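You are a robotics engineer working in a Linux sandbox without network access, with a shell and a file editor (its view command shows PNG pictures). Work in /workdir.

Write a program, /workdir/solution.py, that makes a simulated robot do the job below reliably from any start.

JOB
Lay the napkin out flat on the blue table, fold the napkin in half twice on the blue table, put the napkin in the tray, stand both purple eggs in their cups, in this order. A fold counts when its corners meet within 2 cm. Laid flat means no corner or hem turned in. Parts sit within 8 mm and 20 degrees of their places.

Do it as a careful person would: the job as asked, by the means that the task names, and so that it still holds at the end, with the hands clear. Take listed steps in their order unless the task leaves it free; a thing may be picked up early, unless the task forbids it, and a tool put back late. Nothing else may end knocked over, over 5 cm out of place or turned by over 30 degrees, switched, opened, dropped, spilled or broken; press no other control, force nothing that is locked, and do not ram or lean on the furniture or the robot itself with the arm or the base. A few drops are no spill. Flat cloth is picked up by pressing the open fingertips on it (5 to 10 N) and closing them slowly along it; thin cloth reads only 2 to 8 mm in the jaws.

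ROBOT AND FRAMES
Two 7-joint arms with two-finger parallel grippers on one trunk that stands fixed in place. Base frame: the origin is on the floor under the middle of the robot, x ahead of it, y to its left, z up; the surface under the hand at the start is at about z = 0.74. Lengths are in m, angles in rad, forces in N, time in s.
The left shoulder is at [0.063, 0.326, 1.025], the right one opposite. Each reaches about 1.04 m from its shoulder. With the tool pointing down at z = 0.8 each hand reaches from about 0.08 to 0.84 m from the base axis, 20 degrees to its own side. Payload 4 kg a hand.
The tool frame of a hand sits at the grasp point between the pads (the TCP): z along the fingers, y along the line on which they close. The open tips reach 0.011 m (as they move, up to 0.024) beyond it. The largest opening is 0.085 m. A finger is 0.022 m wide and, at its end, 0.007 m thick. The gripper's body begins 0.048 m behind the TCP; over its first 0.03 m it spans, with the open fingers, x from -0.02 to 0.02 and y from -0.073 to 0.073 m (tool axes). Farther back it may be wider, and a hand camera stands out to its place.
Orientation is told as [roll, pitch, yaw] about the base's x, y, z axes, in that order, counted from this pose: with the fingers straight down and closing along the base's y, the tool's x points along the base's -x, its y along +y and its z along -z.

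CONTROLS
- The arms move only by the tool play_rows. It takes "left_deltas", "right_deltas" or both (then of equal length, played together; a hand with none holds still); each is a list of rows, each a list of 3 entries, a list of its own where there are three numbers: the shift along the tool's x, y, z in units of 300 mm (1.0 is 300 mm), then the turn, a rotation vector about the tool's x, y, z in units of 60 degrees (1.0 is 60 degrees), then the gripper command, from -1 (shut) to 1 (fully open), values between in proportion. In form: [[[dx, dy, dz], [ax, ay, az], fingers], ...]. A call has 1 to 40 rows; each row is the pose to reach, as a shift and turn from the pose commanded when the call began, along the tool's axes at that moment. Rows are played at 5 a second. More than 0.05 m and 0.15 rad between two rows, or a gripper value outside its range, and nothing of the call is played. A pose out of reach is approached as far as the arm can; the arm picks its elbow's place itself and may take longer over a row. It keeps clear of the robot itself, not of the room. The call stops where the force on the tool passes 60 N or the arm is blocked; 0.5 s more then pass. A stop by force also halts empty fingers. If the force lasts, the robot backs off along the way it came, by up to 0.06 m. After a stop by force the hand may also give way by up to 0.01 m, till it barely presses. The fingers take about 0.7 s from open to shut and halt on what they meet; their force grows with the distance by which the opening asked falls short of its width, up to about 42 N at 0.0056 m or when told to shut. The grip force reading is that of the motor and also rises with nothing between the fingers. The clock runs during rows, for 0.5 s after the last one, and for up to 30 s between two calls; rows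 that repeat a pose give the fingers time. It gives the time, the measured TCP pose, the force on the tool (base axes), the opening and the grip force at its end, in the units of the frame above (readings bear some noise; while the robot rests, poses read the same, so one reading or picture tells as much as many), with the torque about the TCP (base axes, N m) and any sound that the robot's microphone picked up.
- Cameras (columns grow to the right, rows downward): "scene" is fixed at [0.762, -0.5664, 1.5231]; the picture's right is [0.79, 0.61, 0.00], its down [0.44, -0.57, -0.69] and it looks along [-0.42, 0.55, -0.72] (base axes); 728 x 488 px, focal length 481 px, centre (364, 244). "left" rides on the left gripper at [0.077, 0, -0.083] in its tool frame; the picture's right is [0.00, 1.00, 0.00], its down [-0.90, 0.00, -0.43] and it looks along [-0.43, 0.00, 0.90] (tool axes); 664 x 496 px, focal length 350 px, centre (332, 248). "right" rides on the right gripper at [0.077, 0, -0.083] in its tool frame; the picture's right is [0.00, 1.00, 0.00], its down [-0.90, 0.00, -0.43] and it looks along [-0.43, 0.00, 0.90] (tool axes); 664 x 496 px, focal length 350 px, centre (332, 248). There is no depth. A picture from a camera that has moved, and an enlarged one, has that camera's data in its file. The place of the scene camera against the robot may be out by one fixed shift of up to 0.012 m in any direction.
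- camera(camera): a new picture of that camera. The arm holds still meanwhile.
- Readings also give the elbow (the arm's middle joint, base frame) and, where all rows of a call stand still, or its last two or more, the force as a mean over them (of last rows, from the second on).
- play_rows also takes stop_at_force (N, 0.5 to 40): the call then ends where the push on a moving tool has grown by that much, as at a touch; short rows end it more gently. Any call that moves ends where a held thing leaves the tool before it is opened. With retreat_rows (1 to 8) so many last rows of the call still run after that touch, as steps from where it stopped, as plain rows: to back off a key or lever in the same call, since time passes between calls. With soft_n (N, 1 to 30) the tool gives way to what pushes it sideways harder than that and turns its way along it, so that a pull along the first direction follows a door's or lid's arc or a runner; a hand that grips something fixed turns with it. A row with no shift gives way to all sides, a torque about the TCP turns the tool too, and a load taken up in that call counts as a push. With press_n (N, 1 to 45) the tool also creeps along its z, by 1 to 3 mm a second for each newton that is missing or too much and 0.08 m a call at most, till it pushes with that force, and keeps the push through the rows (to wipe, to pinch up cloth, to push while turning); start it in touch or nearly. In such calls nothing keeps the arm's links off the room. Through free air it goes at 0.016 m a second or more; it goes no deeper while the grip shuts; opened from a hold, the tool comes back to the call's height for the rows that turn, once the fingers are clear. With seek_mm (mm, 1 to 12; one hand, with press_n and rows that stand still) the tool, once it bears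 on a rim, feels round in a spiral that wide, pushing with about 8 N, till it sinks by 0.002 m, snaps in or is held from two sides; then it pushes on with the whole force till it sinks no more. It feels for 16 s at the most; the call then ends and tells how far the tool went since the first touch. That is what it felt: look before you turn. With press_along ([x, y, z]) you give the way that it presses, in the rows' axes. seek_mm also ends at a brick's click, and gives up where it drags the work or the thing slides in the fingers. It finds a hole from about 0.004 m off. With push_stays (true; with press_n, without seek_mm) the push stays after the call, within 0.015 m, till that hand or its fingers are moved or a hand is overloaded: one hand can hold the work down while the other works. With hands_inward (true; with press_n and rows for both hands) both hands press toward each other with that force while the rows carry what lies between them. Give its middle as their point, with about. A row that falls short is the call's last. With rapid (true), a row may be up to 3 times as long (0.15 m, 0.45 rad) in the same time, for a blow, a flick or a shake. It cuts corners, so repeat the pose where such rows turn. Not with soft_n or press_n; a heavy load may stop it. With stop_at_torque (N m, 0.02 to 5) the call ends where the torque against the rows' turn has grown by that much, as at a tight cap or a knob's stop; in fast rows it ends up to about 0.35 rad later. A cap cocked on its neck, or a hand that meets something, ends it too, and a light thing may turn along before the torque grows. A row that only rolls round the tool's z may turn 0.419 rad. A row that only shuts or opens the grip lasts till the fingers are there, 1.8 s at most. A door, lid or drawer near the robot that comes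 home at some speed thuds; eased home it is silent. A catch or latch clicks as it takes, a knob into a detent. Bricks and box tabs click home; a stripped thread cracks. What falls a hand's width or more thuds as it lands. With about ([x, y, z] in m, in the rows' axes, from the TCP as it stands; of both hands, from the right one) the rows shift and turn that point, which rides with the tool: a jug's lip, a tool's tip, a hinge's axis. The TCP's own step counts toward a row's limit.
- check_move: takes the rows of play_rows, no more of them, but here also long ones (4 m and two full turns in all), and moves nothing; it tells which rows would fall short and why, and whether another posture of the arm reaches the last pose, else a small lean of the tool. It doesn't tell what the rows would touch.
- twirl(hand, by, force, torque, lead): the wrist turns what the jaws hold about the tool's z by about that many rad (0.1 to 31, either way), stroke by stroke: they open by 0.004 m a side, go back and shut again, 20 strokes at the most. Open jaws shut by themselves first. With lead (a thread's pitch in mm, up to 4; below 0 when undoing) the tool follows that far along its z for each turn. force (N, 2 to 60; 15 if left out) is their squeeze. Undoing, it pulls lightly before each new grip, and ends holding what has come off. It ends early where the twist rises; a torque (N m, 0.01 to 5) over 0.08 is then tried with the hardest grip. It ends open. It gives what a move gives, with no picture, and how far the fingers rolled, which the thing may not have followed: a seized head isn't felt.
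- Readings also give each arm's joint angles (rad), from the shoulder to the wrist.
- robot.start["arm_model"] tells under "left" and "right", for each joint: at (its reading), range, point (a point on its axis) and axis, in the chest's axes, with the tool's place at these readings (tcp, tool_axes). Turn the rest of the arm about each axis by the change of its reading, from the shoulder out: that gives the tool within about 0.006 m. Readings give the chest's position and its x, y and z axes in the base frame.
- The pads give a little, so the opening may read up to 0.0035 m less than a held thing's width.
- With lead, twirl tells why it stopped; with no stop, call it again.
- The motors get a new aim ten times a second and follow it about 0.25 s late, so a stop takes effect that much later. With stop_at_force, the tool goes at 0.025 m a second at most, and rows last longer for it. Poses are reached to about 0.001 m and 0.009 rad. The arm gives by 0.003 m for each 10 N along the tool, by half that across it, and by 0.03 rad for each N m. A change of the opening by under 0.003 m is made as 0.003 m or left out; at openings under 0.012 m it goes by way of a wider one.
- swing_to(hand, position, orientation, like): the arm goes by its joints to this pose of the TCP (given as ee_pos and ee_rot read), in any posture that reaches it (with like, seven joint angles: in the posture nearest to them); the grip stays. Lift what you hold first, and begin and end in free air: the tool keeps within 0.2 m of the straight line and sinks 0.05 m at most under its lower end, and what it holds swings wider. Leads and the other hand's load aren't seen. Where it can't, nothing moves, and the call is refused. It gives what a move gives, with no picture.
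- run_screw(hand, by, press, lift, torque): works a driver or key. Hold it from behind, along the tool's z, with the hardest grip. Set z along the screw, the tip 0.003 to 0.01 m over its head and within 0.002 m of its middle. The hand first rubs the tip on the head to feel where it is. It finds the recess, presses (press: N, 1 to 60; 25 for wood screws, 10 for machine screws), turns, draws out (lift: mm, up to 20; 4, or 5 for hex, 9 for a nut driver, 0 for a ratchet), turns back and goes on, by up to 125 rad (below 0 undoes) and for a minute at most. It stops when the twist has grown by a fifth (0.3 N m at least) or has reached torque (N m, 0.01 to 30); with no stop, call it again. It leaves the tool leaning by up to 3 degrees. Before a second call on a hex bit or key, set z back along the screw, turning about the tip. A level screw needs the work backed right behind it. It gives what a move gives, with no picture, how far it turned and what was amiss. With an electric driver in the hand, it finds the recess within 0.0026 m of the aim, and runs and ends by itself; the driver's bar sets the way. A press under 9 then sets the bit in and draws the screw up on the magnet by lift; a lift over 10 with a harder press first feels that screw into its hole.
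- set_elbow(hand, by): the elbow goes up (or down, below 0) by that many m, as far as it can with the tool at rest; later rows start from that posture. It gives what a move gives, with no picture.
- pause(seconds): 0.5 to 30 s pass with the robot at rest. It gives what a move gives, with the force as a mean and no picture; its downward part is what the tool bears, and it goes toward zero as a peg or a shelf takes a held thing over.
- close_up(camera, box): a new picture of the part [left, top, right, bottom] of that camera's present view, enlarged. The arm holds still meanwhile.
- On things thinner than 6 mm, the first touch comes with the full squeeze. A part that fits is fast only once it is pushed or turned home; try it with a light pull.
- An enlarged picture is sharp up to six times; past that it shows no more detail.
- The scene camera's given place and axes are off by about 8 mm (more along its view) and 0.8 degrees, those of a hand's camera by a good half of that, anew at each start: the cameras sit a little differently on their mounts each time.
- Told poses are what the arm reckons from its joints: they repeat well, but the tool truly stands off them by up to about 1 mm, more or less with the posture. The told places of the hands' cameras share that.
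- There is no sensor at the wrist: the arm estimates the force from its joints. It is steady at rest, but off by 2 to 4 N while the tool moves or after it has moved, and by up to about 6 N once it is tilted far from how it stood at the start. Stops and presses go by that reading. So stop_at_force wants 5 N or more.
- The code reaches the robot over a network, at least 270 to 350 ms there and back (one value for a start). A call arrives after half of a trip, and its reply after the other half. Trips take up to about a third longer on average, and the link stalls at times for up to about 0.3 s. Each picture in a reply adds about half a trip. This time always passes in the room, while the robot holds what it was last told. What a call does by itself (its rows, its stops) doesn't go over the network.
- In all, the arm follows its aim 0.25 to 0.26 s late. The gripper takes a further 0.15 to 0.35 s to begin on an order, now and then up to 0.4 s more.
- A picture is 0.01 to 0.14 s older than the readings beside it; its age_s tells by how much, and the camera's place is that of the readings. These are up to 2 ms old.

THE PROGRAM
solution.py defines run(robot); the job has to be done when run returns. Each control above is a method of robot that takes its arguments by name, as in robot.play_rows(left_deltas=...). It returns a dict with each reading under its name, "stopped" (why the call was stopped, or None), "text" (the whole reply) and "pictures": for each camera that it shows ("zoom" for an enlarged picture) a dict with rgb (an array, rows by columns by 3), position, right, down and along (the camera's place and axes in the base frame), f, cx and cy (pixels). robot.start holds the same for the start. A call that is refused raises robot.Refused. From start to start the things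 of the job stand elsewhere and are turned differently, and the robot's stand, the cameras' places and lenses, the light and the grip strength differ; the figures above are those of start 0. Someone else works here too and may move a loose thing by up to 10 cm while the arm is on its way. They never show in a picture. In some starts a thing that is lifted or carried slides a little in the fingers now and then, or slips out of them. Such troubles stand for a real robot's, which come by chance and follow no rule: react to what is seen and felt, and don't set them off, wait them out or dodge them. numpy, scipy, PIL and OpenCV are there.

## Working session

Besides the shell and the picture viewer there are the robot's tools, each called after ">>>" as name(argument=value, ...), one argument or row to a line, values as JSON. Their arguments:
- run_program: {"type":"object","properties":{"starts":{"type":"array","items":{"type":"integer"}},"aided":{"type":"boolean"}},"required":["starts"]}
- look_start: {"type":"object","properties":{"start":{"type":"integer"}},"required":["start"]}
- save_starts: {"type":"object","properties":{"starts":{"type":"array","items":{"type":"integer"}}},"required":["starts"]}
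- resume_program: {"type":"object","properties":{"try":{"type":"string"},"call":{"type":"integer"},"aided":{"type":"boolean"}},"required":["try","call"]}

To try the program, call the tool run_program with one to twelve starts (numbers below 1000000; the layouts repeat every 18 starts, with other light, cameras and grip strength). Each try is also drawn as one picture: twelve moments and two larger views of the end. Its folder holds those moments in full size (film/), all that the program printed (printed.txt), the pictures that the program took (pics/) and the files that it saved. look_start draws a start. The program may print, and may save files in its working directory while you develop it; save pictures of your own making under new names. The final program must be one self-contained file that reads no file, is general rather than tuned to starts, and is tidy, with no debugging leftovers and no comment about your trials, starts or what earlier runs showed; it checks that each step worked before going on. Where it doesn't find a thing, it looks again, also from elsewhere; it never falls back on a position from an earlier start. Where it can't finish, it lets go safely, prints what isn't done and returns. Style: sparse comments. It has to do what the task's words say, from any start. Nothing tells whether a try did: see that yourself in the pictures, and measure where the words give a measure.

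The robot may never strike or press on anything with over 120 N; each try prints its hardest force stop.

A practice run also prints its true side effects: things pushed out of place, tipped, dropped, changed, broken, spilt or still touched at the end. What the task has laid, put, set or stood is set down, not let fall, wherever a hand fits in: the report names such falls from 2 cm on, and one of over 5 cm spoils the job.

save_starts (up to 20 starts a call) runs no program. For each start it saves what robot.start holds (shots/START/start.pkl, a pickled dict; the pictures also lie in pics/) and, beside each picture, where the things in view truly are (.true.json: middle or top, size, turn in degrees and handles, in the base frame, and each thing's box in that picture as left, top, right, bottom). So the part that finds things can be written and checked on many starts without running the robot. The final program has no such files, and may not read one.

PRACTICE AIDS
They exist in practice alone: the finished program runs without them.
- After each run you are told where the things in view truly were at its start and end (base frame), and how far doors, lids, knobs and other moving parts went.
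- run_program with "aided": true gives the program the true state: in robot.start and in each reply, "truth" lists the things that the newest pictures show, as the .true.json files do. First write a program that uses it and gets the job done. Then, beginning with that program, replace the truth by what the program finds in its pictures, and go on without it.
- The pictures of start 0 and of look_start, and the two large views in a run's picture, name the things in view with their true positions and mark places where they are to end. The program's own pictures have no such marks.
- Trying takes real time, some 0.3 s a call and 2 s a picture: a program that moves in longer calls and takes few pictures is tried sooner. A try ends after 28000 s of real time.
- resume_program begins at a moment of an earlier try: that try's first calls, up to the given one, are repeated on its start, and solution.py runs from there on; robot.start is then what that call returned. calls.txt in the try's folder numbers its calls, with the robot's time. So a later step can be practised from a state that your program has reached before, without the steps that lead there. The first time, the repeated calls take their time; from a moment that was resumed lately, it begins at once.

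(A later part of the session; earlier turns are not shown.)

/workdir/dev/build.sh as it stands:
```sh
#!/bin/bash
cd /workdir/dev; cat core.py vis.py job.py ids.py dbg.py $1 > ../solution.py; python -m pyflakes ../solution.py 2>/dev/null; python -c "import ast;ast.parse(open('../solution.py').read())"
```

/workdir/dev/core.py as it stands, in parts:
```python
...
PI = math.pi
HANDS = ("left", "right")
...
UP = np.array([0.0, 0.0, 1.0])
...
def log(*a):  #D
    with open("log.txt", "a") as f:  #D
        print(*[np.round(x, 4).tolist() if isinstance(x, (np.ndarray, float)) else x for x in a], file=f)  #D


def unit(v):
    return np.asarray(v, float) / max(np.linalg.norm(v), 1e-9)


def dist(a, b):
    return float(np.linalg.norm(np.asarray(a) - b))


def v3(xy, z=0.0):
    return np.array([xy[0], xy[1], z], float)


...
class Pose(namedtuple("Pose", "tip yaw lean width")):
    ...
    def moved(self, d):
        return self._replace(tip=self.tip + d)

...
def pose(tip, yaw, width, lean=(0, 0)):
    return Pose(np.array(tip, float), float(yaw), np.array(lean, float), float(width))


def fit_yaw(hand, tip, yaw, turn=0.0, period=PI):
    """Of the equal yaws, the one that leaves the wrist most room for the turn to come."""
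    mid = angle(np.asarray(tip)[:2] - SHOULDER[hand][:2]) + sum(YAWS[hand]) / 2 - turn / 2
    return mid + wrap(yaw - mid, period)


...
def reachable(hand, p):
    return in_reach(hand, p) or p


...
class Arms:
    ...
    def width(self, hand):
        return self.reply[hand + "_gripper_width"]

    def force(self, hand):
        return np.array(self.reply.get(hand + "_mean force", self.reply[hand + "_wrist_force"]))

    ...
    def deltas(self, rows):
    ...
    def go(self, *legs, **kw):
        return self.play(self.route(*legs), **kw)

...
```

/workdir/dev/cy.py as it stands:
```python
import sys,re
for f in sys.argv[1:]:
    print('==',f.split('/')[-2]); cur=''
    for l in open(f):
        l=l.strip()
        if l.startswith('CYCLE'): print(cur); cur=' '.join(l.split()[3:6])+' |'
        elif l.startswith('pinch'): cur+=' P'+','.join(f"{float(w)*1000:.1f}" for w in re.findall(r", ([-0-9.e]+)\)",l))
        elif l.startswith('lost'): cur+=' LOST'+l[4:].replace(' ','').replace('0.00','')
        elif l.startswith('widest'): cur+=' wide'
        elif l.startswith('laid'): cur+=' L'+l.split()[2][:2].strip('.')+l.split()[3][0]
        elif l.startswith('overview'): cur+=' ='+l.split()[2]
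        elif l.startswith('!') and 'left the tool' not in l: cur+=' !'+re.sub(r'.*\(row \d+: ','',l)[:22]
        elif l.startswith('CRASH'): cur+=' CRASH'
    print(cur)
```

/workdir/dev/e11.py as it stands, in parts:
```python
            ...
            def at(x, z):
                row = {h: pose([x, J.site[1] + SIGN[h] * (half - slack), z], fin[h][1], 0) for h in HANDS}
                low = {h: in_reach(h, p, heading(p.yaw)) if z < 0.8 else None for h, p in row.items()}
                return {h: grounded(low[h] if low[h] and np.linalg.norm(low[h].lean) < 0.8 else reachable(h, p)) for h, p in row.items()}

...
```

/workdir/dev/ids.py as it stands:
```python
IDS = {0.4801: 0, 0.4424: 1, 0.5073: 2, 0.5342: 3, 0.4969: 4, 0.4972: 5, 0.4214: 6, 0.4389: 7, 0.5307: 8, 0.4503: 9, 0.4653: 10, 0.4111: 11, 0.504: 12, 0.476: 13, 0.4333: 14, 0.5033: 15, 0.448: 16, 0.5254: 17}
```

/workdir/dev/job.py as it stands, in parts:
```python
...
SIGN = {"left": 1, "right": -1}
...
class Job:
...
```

>>> run_program(
  starts=[0,3,5,6,7,12,14,16],
  aided=true,
)

```text
start 0: the program ran to its end; ended at 266 s after 68 calls; force stops 0; side effects: none; picture: runs/018_start0/film.png
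truly, at the start (base frame, m): napkin middle [0.569, 0.157, 0.756], its own corners [[0.532, 0.149, 0.741], [0.465, 0.186, 0.754], [0.565, 0.277, 0.741], [0.7, 0.075, 0.741]], 31% lying open; blue table top [0.597, 0.298, 0.74], turned 90.0 degrees; breakfast tray top [0.452, -0.18, 0.745], turned -90.0 degrees; purple egg middle [0.382, -0.395, 0.775], turned 90.0 degrees; purple egg middle [0.45, -0.395, 0.775], turned 90.0 degrees; tray middle [0.452, -0.18, 0.75], turned -90.0 degrees; double egg cup middle [0.575, -0.18, 0.76], turned 90.0 degrees; drying stand middle [0.416, -0.395, 0.747], turned 180.0 degrees; green iced cake middle [0.417, 0.5, 0.752], turned -175.0 degrees
truly, at the end (base frame, m): napkin middle [0.458, 0.18, 0.742], its own corners [[0.405, 0.019, 0.741], [0.341, 0.358, 0.741], [0.633, 0.335, 0.741], [0.59, 0.003, 0.748]], 81% lying open; blue table top [0.597, 0.298, 0.74], turned 90.0 degrees; breakfast tray top [0.452, -0.18, 0.745], turned -90.0 degrees; purple egg middle [0.382, -0.395, 0.775], turned 90.0 degrees; purple egg middle [0.45, -0.395, 0.775], turned 90.0 degrees; tray middle [0.452, -0.18, 0.75], turned -90.0 degrees; double egg cup middle [0.575, -0.18, 0.76], turned 90.0 degrees; drying stand middle [0.416, -0.395, 0.747], turned 180.0 degrees
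truly, parts that move: pink cake box right side turns from 90 (shut) to 0 (open) degrees: 0 at the start, 0 to 0 on the way, 0 at the end; pink cake box right back ear turns from 90 (shut) to 0 (open) degrees: 0 at the start, 0 to 0 on the way, 0 at the end; pink cake box right lid wing turns from 90 (shut) to 0 (open) degrees: 0 at the start, 0 to 0 on the way, 0 at the end; pink cake box right front ear turns from 90 (shut) to 0 (open) degrees: -0 at the start, -0 to -0 on the way, -0 at the end; pink cake box front wall turns from 90 (shut) to 0 (open) degrees: -0 at the start, -0 to -0 on the way, -0 at the end; pink cake box back wall turns from 90 (shut) to 0 (open) degrees: -0 at the start, -0 to -0 on the way, -0 at the end; pink cake box wall top turns from 90 (shut) to 0 (open) degrees: -0 at the start, -0 to -0 on the way, -0 at the end; pink cake box lid turns from 90 (shut) to 0 (open) degrees: -0 at the start, -0 to -0 on the way, -0 at the end

start 3: the program ran to its end; ended at 269 s after 68 calls; force stops 0; side effects: none; picture: runs/018_start3/film.png
truly, at the start (base frame, m): napkin middle [0.646, 0.212, 0.756], its own corners [[0.609, 0.199, 0.741], [0.552, 0.261, 0.751], [0.631, 0.321, 0.741], [0.769, 0.108, 0.742]], 32% lying open; blue table top [0.697, 0.348, 0.74], turned 90.0 degrees; breakfast tray top [0.552, -0.13, 0.745], turned -90.0 degrees; purple egg middle [0.442, -0.31, 0.761], turned -150.0 degrees; purple egg middle [0.77, -0.296, 0.761], turned 133.0 degrees; tray middle [0.552, -0.13, 0.75], turned -90.0 degrees; green iced cake middle [0.517, 0.55, 0.752], turned -175.0 degrees; drying stand middle [0.587, -0.315, 0.747], turned -180.0 degrees; double egg cup middle [0.675, -0.13, 0.76], turned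 90.0 degrees; pink cake box right side middle [0.55, 0.642, 0.741], turned to 0.0 degrees (shut 90.0, open 0.0); pink cake box right front ear middle [0.46, 0.642, 0.741], turned to -0.0 degrees (shut 90.0, open 0.0); pink cake box right back ear middle [0.638, 0.642, 0.741], turned to 0.0 degrees (shut 90.0, open 0.0); pink cake box right lid wing middle [0.724, 0.652, 0.741], turned to 0.0 degrees (shut 90.0, open 0.0)
truly, at the end (base frame, m): napkin middle [0.446, 0.324, 0.753], its own corners [[0.441, 0.131, 0.744], [0.397, 0.366, 0.756], [0.478, 0.374, 0.741], [0.414, 0.392, 0.746]], 17% lying open; blue table top [0.697, 0.348, 0.74], turned 90.0 degrees; breakfast tray top [0.552, -0.13, 0.745], turned -90.0 degrees; purple egg middle [0.442, -0.31, 0.761], turned -150.0 degrees; purple egg middle [0.77, -0.296, 0.761], turned 133.0 degrees; tray middle [0.552, -0.13, 0.75], turned -90.0 degrees; drying stand middle [0.587, -0.315, 0.747], turned -180.0 degrees; double egg cup middle [0.675, -0.13, 0.76], turned 90.0 degrees
truly, parts that move: pink cake box right side turns from 90 (shut) to 0 (open) degrees: 0 at the start, 0 to 0 on the way, 0 at the end; pink cake box right front ear turns from 90 (shut) to 0 (open) degrees: -0 at the start, -0 to -0 on the way, -0 at the end; pink cake box right back ear turns from 90 (shut) to 0 (open) degrees: 0 at the start, 0 to 0 on the way, 0 at the end; pink cake box right lid wing turns from 90 (shut) to 0 (open) degrees: 0 at the start, 0 to 0 on the way, 0 at the end; pink cake box front wall turns from 90 (shut) to 0 (open) degrees: -0 at the start, -0 to -0 on the way, -0 at the end; pink cake box back wall turns from 90 (shut) to 0 (open) degrees: -0 at the start, -0 to -0 on the way, -0 at the end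; pink cake box wall top turns from 90 (shut) to 0 (open) degrees: -0 at the start, -0 to -0 on the way, -0 at the end; pink cake box lid turns from 90 (shut) to 0 (open) degrees: -0 at the start, -0 to -0 on the way, -0 at the end

start 5: the program ran to its end; ended at 289 s after 77 calls; force stops 0; side effects: none; picture: runs/018_start5/film.png
truly, at the start (base frame, m): napkin middle [0.564, 0.33, 0.757], its own corners [[0.537, 0.293, 0.741], [0.465, 0.333, 0.766], [0.503, 0.449, 0.741], [0.707, 0.273, 0.741]], 32% lying open; blue table top [0.597, 0.348, 0.74], turned 90.0 degrees; breakfast tray top [0.452, -0.13, 0.745], turned -90.0 degrees; purple egg middle [0.4, -0.347, 0.761], turned -173.0 degrees; purple egg middle [0.607, -0.322, 0.775], turned 83.0 degrees; tray middle [0.452, -0.13, 0.75], turned -90.0 degrees; double egg cup middle [0.575, -0.13, 0.76], turned 90.0 degrees; drying stand middle [0.573, -0.318, 0.747], turned 173.0 degrees; green iced cake middle [0.417, 0.55, 0.752], turned -175.0 degrees
truly, at the end (base frame, m): napkin middle [0.483, 0.246, 0.742], its own corners [[0.328, 0.097, 0.747], [0.333, 0.388, 0.746], [0.628, 0.42, 0.741], [0.645, 0.086, 0.741]], 90% lying open; blue table top [0.597, 0.348, 0.74], turned 90.0 degrees; breakfast tray top [0.452, -0.13, 0.745], turned -90.0 degrees; purple egg middle [0.4, -0.347, 0.761], turned -173.0 degrees; purple egg middle [0.607, -0.322, 0.775], turned 83.0 degrees; tray middle [0.452, -0.13, 0.75], turned -90.0 degrees; double egg cup middle [0.575, -0.13, 0.76], turned 90.0 degrees; drying stand middle [0.573, -0.318, 0.747], turned 173.0 degrees
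truly, parts that move: pink cake box right back ear turns from 90 (shut) to 0 (open) degrees: 0 at the start, 0 to 0 on the way, 0 at the end; pink cake box right side turns from 90 (shut) to 0 (open) degrees: 0 at the start, 0 to 0 on the way, 0 at the end; pink cake box right lid wing turns from 90 (shut) to 0 (open) degrees: 0 at the start, 0 to 0 on the way, 0 at the end; pink cake box right front ear turns from 90 (shut) to 0 (open) degrees: -0 at the start, -0 to -0 on the way, -0 at the end; pink cake box back wall turns from 90 (shut) to 0 (open) degrees: -0 at the start, -0 to -0 on the way, -0 at the end; pink cake box lid turns from 90 (shut) to 0 (open) degrees: -0 at the start, -0 to -0 on the way, -0 at the end; pink cake box front wall turns from 90 (shut) to 0 (open) degrees: -0 at the start, -0 to -0 on the way, -0 at the end; pink cake box wall top turns from 90 (shut) to 0 (open) degrees: -0 at the start, -0 to -0 on the way, -0 at the end

start 6: the program ran to its end; ended at 244 s after 63 calls; force stops 0; side effects: none; picture: runs/018_start6/film.png
truly, at the start (base frame, m): napkin middle [0.6, 0.177, 0.758], its own corners [[0.583, 0.143, 0.74], [0.505, 0.174, 0.763], [0.535, 0.305, 0.741], [0.743, 0.147, 0.741]], 31% lying open; blue table top [0.647, 0.248, 0.74], turned 90.0 degrees; breakfast tray top [0.502, -0.23, 0.745], turned -90.0 degrees; purple egg middle [0.56, -0.408, 0.775], turned 86.0 degrees; purple egg middle [0.426, -0.396, 0.761], turned 177.0 degrees; tray middle [0.502, -0.23, 0.75], turned -90.0 degrees; double egg cup middle [0.625, -0.23, 0.76], turned 90.0 degrees; drying stand middle [0.594, -0.41, 0.747], turned 176.0 degrees; green iced cake middle [0.467, 0.45, 0.752], turned -175.0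 degrees
truly, at the end (base frame, m): napkin middle [0.441, -0.007, 0.756], its own corners [[0.452, -0.067, 0.757], [0.499, 0.041, 0.741], [0.419, -0.089, 0.743], [0.524, 0.008, 0.741]], 21% lying open; blue table top [0.647, 0.248, 0.74], turned 90.0 degrees; breakfast tray top [0.502, -0.23, 0.745], turned -90.0 degrees; purple egg middle [0.56, -0.408, 0.775], turned 86.0 degrees; purple egg middle [0.426, -0.396, 0.761], turned 177.0 degrees; tray middle [0.502, -0.23, 0.75], turned -90.0 degrees; double egg cup middle [0.625, -0.23, 0.76], turned 90.0 degrees; drying stand middle [0.594, -0.41, 0.747], turned 176.0 degrees; green iced cake middle [0.467, 0.45, 0.752], turned -175.0 degrees
truly, parts that move: pink cake box right front ear turns from 90 (shut) to 0 (open) degrees: -0 at the start, -0 to -0 on the way, -0 at the end; pink cake box right side turns from 90 (shut) to 0 (open) degrees: 0 at the start, 0 to 0 on the way, 0 at the end; pink cake box right back ear turns from 90 (shut) to 0 (open) degrees: 0 at the start, 0 to 0 on the way, 0 at the end; pink cake box right lid wing turns from 90 (shut) to 0 (open) degrees: 0 at the start, 0 to 0 on the way, 0 at the end; pink cake box back wall turns from 90 (shut) to 0 (open) degrees: -0 at the start, -0 to -0 on the way, -0 at the end; pink cake box lid turns from 90 (shut) to 0 (open) degrees: -0 at the start, -0 to -0 on the way, -0 at the end; pink cake box front wall turns from 90 (shut) to 0 (open) degrees: -0 at the start, -0 to -0 on the way, -0 at the end; pink cake box wall top turns from 90 (shut) to 0 (open) degrees: -0 at the start, -0 to -0 on the way, -0 at the end

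start 7: the program ran to its end; ended at 270 s after 67 calls; force stops 0; side effects: none; picture: runs/018_start7/film.png
truly, at the start (base frame, m): napkin middle [0.612, 0.094, 0.756], its own corners [[0.587, 0.067, 0.741], [0.505, 0.114, 0.745], [0.572, 0.199, 0.743], [0.76, 0.044, 0.741]], 32% lying open; blue table top [0.647, 0.248, 0.74], turned 90.0 degrees; breakfast tray top [0.502, -0.23, 0.745], turned -90.0 degrees; purple egg middle [0.47, -0.421, 0.761], turned -141.0 degrees; purple egg middle [0.656, -0.428, 0.775], turned 85.0 degrees; tray middle [0.502, -0.23, 0.75], turned -90.0 degrees; double egg cup middle [0.625, -0.23, 0.76], turned 90.0 degrees; drying stand middle [0.622, -0.425, 0.747], turned 175.0 degrees
truly, at the end (base frame, m): napkin middle [0.501, 0.153, 0.742], its own corners [[0.392, -0.035, 0.744], [0.427, 0.315, 0.742], [0.652, 0.336, 0.741], [0.673, -0.012, 0.741]], 83% lying open; blue table top [0.647, 0.248, 0.74], turned 90.0 degrees; breakfast tray top [0.502, -0.23, 0.745], turned -90.0 degrees; purple egg middle [0.47, -0.421, 0.761], turned -141.0 degrees; purple egg middle [0.656, -0.428, 0.775], turned 85.0 degrees; tray middle [0.502, -0.23, 0.75], turned -90.0 degrees; double egg cup middle [0.625, -0.23, 0.76], turned 90.0 degrees; drying stand middle [0.622, -0.425, 0.747], turned 175.0 degrees
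truly, parts that move: pink cake box right front ear turns from 90 (shut) to 0 (open) degrees: -0 at the start, -0 to -0 on the way, -0 at the end; pink cake box right side turns from 90 (shut) to 0 (open) degrees: 0 at the start, 0 to 0 on the way, 0 at the end; pink cake box right back ear turns from 90 (shut) to 0 (open) degrees: 0 at the start, 0 to 0 on the way, 0 at the end; pink cake box right lid wing turns from 90 (shut) to 0 (open) degrees: 0 at the start, 0 to 0 on the way, 0 at the end; pink cake box front wall turns from 90 (shut) to 0 (open) degrees: -0 at the start, -0 to -0 on the way, -0 at the end; pink cake box wall top turns from 90 (shut) to 0 (open) degrees: -0 at the start, -0 to -0 on the way, -0 at the end; pink cake box back wall turns from 90 (shut) to 0 (open) degrees: -0 at the start, -0 to -0 on the way, -0 at the end; pink cake box lid turns from 90 (shut) to 0 (open) degrees: -0 at the start, -0 to -0 on the way, -0 at the end

start 12: the program ran to its end; ended at 85 s after 21 calls; force stops 0; side effects: none; picture: runs/018_start12/film.png
truly, at the start (base frame, m): napkin middle [0.517, 0.199, 0.758], its own corners [[0.492, 0.151, 0.741], [0.405, 0.19, 0.751], [0.485, 0.29, 0.74], [0.679, 0.183, 0.741]], 30% lying open; blue table top [0.547, 0.298, 0.74], turned 90.0 degrees; breakfast tray top [0.402, -0.18, 0.745], turned -90.0 degrees; purple egg middle [0.627, -0.377, 0.761], turned 65.0 degrees; purple egg middle [0.32, -0.406, 0.761], turned -14.0 degrees; tray middle [0.402, -0.18, 0.75], turned -90.0 degrees; double egg cup middle [0.525, -0.18, 0.76], turned 90.0 degrees; drying stand middle [0.437, -0.365, 0.747], turned -180.0 degrees; green iced cake middle [0.367, 0.5, 0.752], turned -175.0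 degrees
truly, at the end (base frame, m): napkin middle [0.495, 0.312, 0.75], its own corners [[0.466, 0.263, 0.741], [0.484, 0.341, 0.756], [0.643, 0.392, 0.754], [0.58, 0.335, 0.741]], 37% lying open; blue table top [0.547, 0.298, 0.74], turned 90.0 degrees; breakfast tray top [0.402, -0.18, 0.745], turned -90.0 degrees; purple egg middle [0.627, -0.377, 0.761], turned 65.0 degrees; purple egg middle [0.32, -0.406, 0.761], turned -14.0 degrees; green iced cake middle [0.367, 0.5, 0.752], turned -175.0 degrees; pink cake box right back ear middle [0.488, 0.592, 0.741], turned to 0.0 degrees (shut 90.0, open 0.0); pink cake box right side middle [0.4, 0.592, 0.741], turned to 0.0 degrees (shut 90.0, open 0.0); pink cake box right lid wing middle [0.574, 0.602, 0.741], turned to 0.0 degrees (shut 90.0, open 0.0); pink cake box right front ear middle [0.31, 0.592, 0.741], turned to -0.0 degrees (shut 90.0, open 0.0); double egg cup middle [0.525, -0.18, 0.76], turned 90.0 degrees; tray middle [0.402, -0.18, 0.75], turned -90.0 degrees; pink cake box back wall middle [0.488, 0.7, 0.741], turned to -0.0 degrees (shut 90.0, open 0.0); pink cake box lid middle [0.571, 0.7, 0.741], turned to -0.0 degrees (shut 90.0, open 0.0); pink cake box lid flap middle [0.65, 0.7, 0.741], turned to 0.0 degrees (shut 90.0, open 0.0); pink cake box front wall middle [0.312, 0.7, 0.741], turned to -0.0 degrees (shut 90.0, open 0.0)
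truly, parts that move: pink cake box right back ear turns from 90 (shut) to 0 (open) degrees: 0 at the start, 0 to 0 on the way, 0 at the end; pink cake box right side turns from 90 (shut) to 0 (open) degrees: 0 at the start, 0 to 0 on the way, 0 at the end; pink cake box right lid wing turns from 90 (shut) to 0 (open) degrees: 0 at the start, 0 to 0 on the way, 0 at the end; pink cake box right front ear turns from 90 (shut) to 0 (open) degrees: -0 at the start, -0 to -0 on the way, -0 at the end; pink cake box back wall turns from 90 (shut) to 0 (open) degrees: -0 at the start, -0 to -0 on the way, -0 at the end; pink cake box lid turns from 90 (shut) to 0 (open) degrees: -0 at the start, -0 to -0 on the way, -0 at the end; pink cake box front wall turns from 90 (shut) to 0 (open) degrees: -0 at the start, -0 to -0 on the way, -0 at the end; pink cake box lid flap turns from 90 (shut) to 0 (open) degrees: 0 at the start, 0 to 0 on the way, 0 at the end

start 14: the program ran to its end; ended at 273 s after 71 calls; force stops 0; side effects: none; picture: runs/018_start14/film.png
truly, at the start (base frame, m): napkin middle [0.544, 0.125, 0.756], its own corners [[0.512, 0.098, 0.747], [0.439, 0.131, 0.744], [0.541, 0.23, 0.741], [0.693, 0.072, 0.741]], 29% lying open; blue table top [0.547, 0.248, 0.74], turned 90.0 degrees; breakfast tray top [0.402, -0.23, 0.745], turned -90.0 degrees; purple egg middle [0.536, -0.415, 0.775], turned 86.0 degrees; purple egg middle [0.398, -0.406, 0.761], turned -51.0 degrees; double egg cup middle [0.525, -0.23, 0.76], turned 90.0 degrees; tray middle [0.402, -0.23, 0.75], turned -90.0 degrees; drying stand middle [0.57, -0.418, 0.747], turned 176.0 degrees; green iced cake middle [0.367, 0.45, 0.752], turned -175.0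 degrees
truly, at the end (base frame, m): napkin middle [0.332, 0.17, 0.756], its own corners [[0.296, -0.05, 0.758], [0.341, 0.265, 0.75], [0.272, 0.286, 0.742], [0.369, 0.21, 0.741]], 19% lying open; blue table top [0.547, 0.248, 0.74], turned 90.0 degrees; breakfast tray top [0.402, -0.23, 0.745], turned -90.0 degrees; purple egg middle [0.536, -0.415, 0.775], turned 86.0 degrees; purple egg middle [0.398, -0.406, 0.761], turned -51.0 degrees; tray middle [0.402, -0.23, 0.75], turned -90.0 degrees; double egg cup middle [0.525, -0.23, 0.76], turned 90.0 degrees; drying stand middle [0.57, -0.418, 0.747], turned 176.0 degrees
truly, parts that move: pink cake box right back ear turns from 90 (shut) to 0 (open) degrees: 0 at the start, 0 to 0 on the way, 0 at the end; pink cake box right side turns from 90 (shut) to 0 (open) degrees: 0 at the start, 0 to 0 on the way, 0 at the end; pink cake box right front ear turns from 90 (shut) to 0 (open) degrees: -0 at the start, -0 to -0 on the way, -0 at the end; pink cake box right lid wing turns from 90 (shut) to 0 (open) degrees: 0 at the start, 0 to 0 on the way, 0 at the end; pink cake box lid turns from 90 (shut) to 0 (open) degrees: -0 at the start, -0 to -0 on the way, -0 at the end; pink cake box front wall turns from 90 (shut) to 0 (open) degrees: -0 at the start, -0 to -0 on the way, -0 at the end; pink cake box lid flap turns from 90 (shut) to 0 (open) degrees: 0 at the start, 0 to 0 on the way, 0 at the end; pink cake box wall top turns from 90 (shut) to 0 (open) degrees: -0 at the start, -0 to -0 on the way, -0 at the end

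start 16: the program ran to its end; ended at 269 s after 71 calls; force stops 0; side effects: none; picture: runs/018_start16/film.png
truly, at the start (base frame, m): napkin middle [0.508, 0.108, 0.756], its own corners [[0.49, 0.077, 0.74], [0.428, 0.056, 0.745], [0.402, 0.193, 0.741], [0.671, 0.116, 0.742]], 36% lying open; blue table top [0.547, 0.198, 0.74], turned 90.0 degrees; breakfast tray top [0.402, -0.28, 0.745], turned -90.0 degrees; purple egg middle [0.355, -0.54, 0.761], turned -165.0 degrees; purple egg middle [0.527, -0.501, 0.775], turned 89.0 degrees; double egg cup middle [0.525, -0.28, 0.76], turned 90.0 degrees; tray middle [0.402, -0.28, 0.75], turned -90.0 degrees; drying stand middle [0.493, -0.5, 0.747], turned 179.0 degrees; green iced cake middle [0.367, 0.4, 0.752], turned -175.0 degrees
truly, at the end (base frame, m): napkin middle [0.462, 0.067, 0.742], its own corners [[0.315, -0.082, 0.741], [0.333, 0.242, 0.741], [0.656, 0.218, 0.748], [0.554, -0.093, 0.744]], 90% lying open; blue table top [0.547, 0.198, 0.74], turned 90.0 degrees; breakfast tray top [0.402, -0.28, 0.745], turned -90.0 degrees; purple egg middle [0.355, -0.54, 0.761], turned -165.0 degrees; purple egg middle [0.527, -0.501, 0.775], turned 89.0 degrees; tray middle [0.402, -0.28, 0.75], turned -90.0 degrees; double egg cup middle [0.525, -0.28, 0.76], turned 90.0 degrees; drying stand middle [0.493, -0.5, 0.747], turned 179.0 degrees
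truly, parts that move: pink cake box right back ear turns from 90 (shut) to 0 (open) degrees: 0 at the start, 0 to 0 on the way, 0 at the end; pink cake box right side turns from 90 (shut) to 0 (open) degrees: 0 at the start, 0 to 0 on the way, 0 at the end; pink cake box right front ear turns from 90 (shut) to 0 (open) degrees: -0 at the start, -0 to -0 on the way, -0 at the end; pink cake box right lid wing turns from 90 (shut) to 0 (open) degrees: 0 at the start, 0 to 0 on the way, 0 at the end; pink cake box back wall turns from 90 (shut) to 0 (open) degrees: -0 at the start, -0 to -0 on the way, -0 at the end; pink cake box front wall turns from 90 (shut) to 0 (open) degrees: -0 at the start, -0 to -0 on the way, -0 at the end; pink cake box wall top turns from 90 (shut) to 0 (open) degrees: -0 at the start, -0 to -0 on the way, -0 at the end; pink cake box lid turns from 90 (shut) to 0 (open) degrees: -0 at the start, -0 to -0 on the way, -0 at the end
```

```bash
cd /workdir; python dev/cy.py runs/018_start*/log.txt | cut -c1-100; cd dev; python dv.py 7 0.44 236 "d['nap'] and d['nap']['lies_open']>0.7 and 'FAIL' not in tag" ../runs/018_start*
```

```text
== 018_start0

E 0.006 6 | P1.9,1.9 L1T =0.89
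C 0.003 6 | P1.9,1.9 L-1T =0.96
D 0.003 6 | P1.9,2.6 L1T =0.97
A -0.001 6 | P1.9,5.1 L-1T =0.97
E 0.003 6 | P1.6,1.9 L1T =0.98
A 0.001 0 | P6.4,7.7 L-1T =0.97
C 0.0 6 | P1.6,1.9 L1T =0.92
A 0.003 6 | P1.9,1.9 L-1T =0.81
== 018_start12

E 0.006 6 | P1.7,1.7 L1T =0.87
D 0.003 6 | P2.0,2.3 LOST[2,0.0] L-1F =0.37
A -0.001 6 | !! 84.7 stopped in row  CRASH
== 018_start14

E 0.006 6 | P2.4,1.7 L1T =0.96
C 0.003 6 | P2.7,2.0 L-1T =0.98
D 0.003 6 | P2.0,2.0 L1T =0.97
A -0.001 6 | P5.1,7.1 L-1T =0.94
E 0.003 6 | P1.7,2.0 L1T =0.92
A 0.001 0 | P3.7,2.0 LOST[0.0,2] L-1F =0.35
C 0.0 6 | P2.7,3.7 !! 224.9 stopped in row L-1F =0.22
A 0.003 6 | P4.1,4.8 L-1T =0.19
== 018_start16

E 0.006 6 | P2.0,2.6 L1T =0.87
A 0.003 6 | P4.3,2.6 L-1T =0.94
C 0.003 6 | P2.0,2.6 L1T =0.97
D 0.003 6 | P2.0,2.0 L-1T =0.95
A -0.001 6 | P7.9,5.0 L1T =0.94
E 0.003 6 | P2.0,1.7 L-1T =0.93
A 0.001 0 | P6.9,2.0 L1T =0.89
C 0.0 6 | P2.3,7.3 L-1T =0.9
== 018_start3

E 0.006 6 | P2.1,2.1 L1T =0.86
A -0.001 6 | P2.1,2.1 L-1T =0.99
E 0.003 6 | P2.1,2.4 L1T =0.95
A 0.001 0 | P2.1,2.1 L-1T =0.86
C 0.0 6 | P2.1,2.4 L1T =0.94
A 0.003 6 | P5.3,4.6 LOST[0.0,21] L-1F =0.33
C 0.003 6 | P5.9,5.6 !! 222.6 stopped in row L-1F =0.23
D 0.003 6 | P4.6,1.8 L-1T =0.17
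== 018_start5

E 0.006 6 | P2.1,0.4 P2.1 L1T =0.86
D 0.003 6 | P2.1,1.5 L-1T =0.96
A -0.001 6 | P2.1,7.6 L1T =0.94
E 0.003 6 | P2.1,2.1 L-1T =0.94
A 0.001 0 | P4.0,7.6 L1T !joint 4 at its end (1  =0.94
C 0.0 6 | P2.5,2.5 L-1T =0.9
A 0.003 6 | P2.1,5.5 L1T !joint 4 at its end (1  =0.88
C 0.003 6 | P2.5,2.5 L-1T =0.9
== 018_start6

E 0.006 6 | P2.0,2.0 L1T =0.88
A 0.001 0 | P2.0,2.0 L-1T =0.98
C 0.0 6 | P1.5,2.0 L1T =0.98
A 0.003 6 | P5.6,6.4 LOST[15,0.0] L-1F =0.41
C 0.003 6 | P1.5,4.8 L-1T =0.34
D 0.003 6 | P1.5,4.1 L-1T =0.25
A -0.001 6 | P9.9,6.0 LOST[0.0,28] L-1F =0.21
E 0.003 6 | !the arm would meet the CRASH
== 018_start7

E 0.006 6 | P2.8,2.1 L1T =0.84
C 0.003 6 | P2.3,2.1 L-1T =0.96
D 0.003 6 | P2.1,2.1 L1T =0.97
A -0.001 6 | P7.6,6.0 L-1T =0.92
E 0.003 6 | P2.1,2.1 L1T =0.98
A 0.001 0 | P2.1,5.3 L-1T =0.93
C 0.0 6 | P2.1,2.3 L1T =0.93
A 0.003 6 | P3.7,1.6 L-1T =0.83
```

View /workdir/w/m.png

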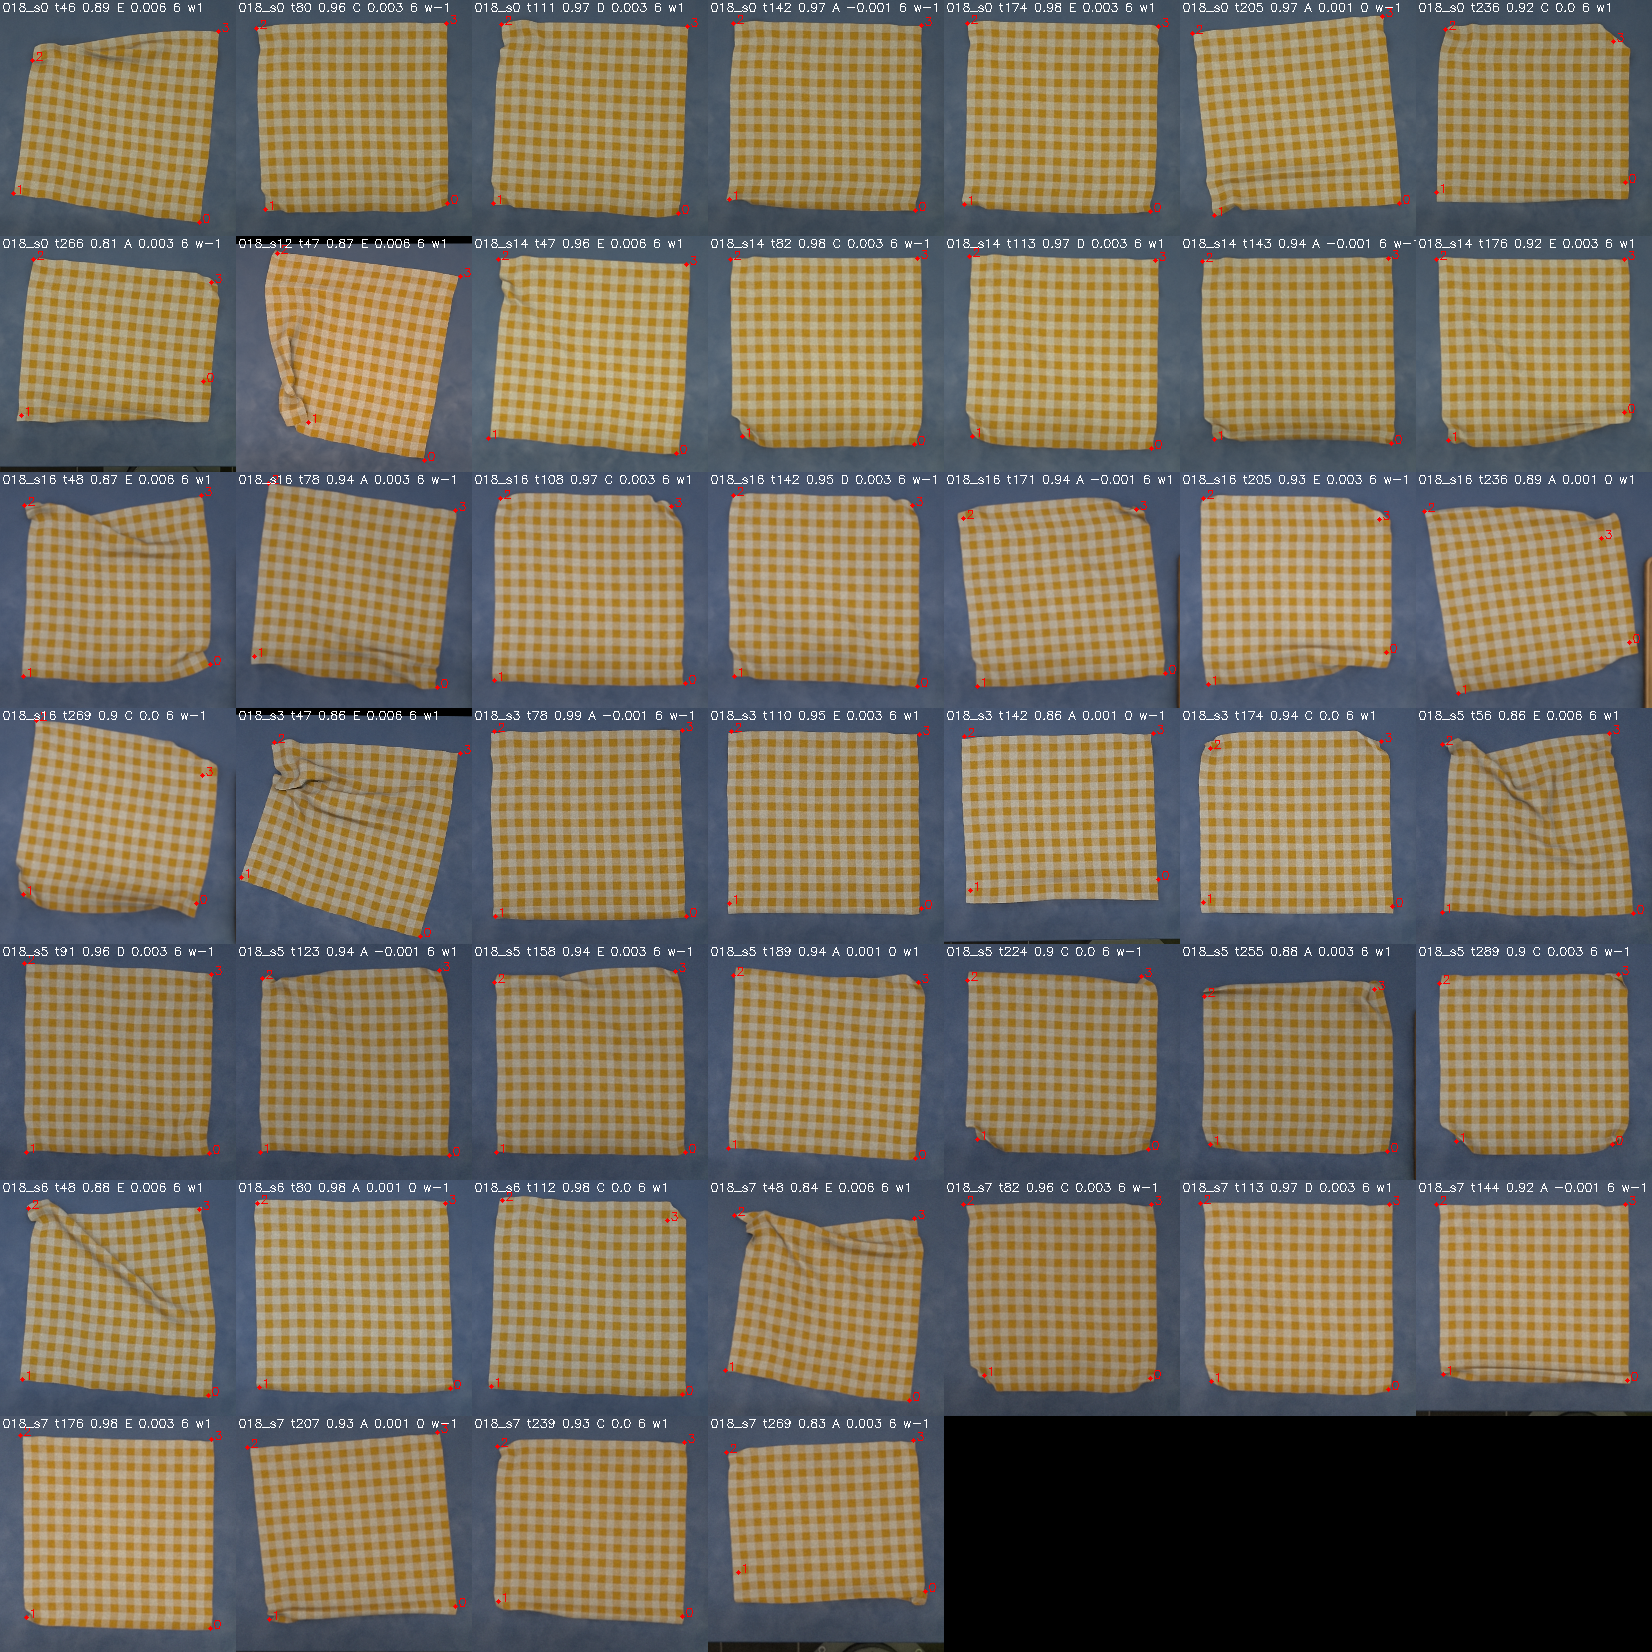

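```bash
cd /workdir/dev; grep -h '   !' ../runs/018_start*/log.txt | grep -v 'left the tool' | cut -c1-150; head -12 ../runs/018_start0/calls.txt | cut -c1-110; cat > e12.py <<'E'


def main(robot):
    J = Job(robot); A = J.arms
    for l, r in (((0.7, 0.4), (0.4, 0.38)), ((0.4, 0.05), (0.7, 0.03)), ((0.7, 0.05), (0.4, 0.03)), ((0.4, 0.25), (0.7, 0.25)), ((0.5, 0.1), (0.5, 0.0)), ((0.5, 0.3), (0.5, 0.0))):
        goal = {h: reachable(h, pose(v3(p, 0.76), fit_yaw(h, p, PI, 0, 2 * PI), 0.05)) for h, p in zip(HANDS, (l, r))}
        mid = {h: p.moved(0.1 * UP) for h, p in goal.items()}
        rep = robot.check_move(**A.deltas([mid, goal]))
        log(l, r, list(rep.keys()), rep["text"])
    now = dict(A.at)
    up = {h: p.moved(0.2 * UP) for h, p in now.items()}
    A.go((up, 0.02))
    log([A.force(h) for h in HANDS], dist(A.at["left"].tip, A.at["right"].tip))
    way = unit(A.at["left"].tip - A.at["right"].tip)
    A.go(({h: A.at[h].moved(SIGN[h] * way * 0.08) for h in HANDS}, 0.005), stop_at_force=6)
    log([A.force(h) for h in HANDS], dist(A.at["left"].tip, A.at["right"].tip), [A.width(h) for h in HANDS])
E
./build.sh e12.py
```

```text
   ! 84.7 stopped in row 15 (right hand): the arm was blocked (hand on the other arm); the commanded pose is now the measured one
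   ! 224.9 stopped in row 10 (left hand): the arm was blocked; the commanded pose is now the measured one
   ! 222.6 stopped in row 9 (left hand): the arm was blocked; the commanded pose is now the measured one
   ! 184.3 right hand out of reach, approached as far as the arm can: row 5 (row 5: joint 4 at its end (1 is at the shoulder); short by 0.011 m and 0.
   ! 250.7 right hand out of reach, approached as far as the arm can: row 6 (row 6: joint 4 at its end (1 is at the shoulder); short by 0.02 m and 0.0
   ! 243.1 right hand out of reach, approached as far as the arm can: row 10 (row 10: the arm would meet the other arm; short by 0.013 m and 0.017 rad
1 8.7 s swing_to
2 16.9 s swing_to
3 20.6 s play_rows
4 24.1 s play_rows
5 33.0 s play_rows
6 36.2 s play_rows
7 39.9 s play_rows
8 41.9 s play_rows
9 45.8 s play_rows
10 46.2 s close_up
11 51.1 s play_rows
12 52.8 s play_rows
```

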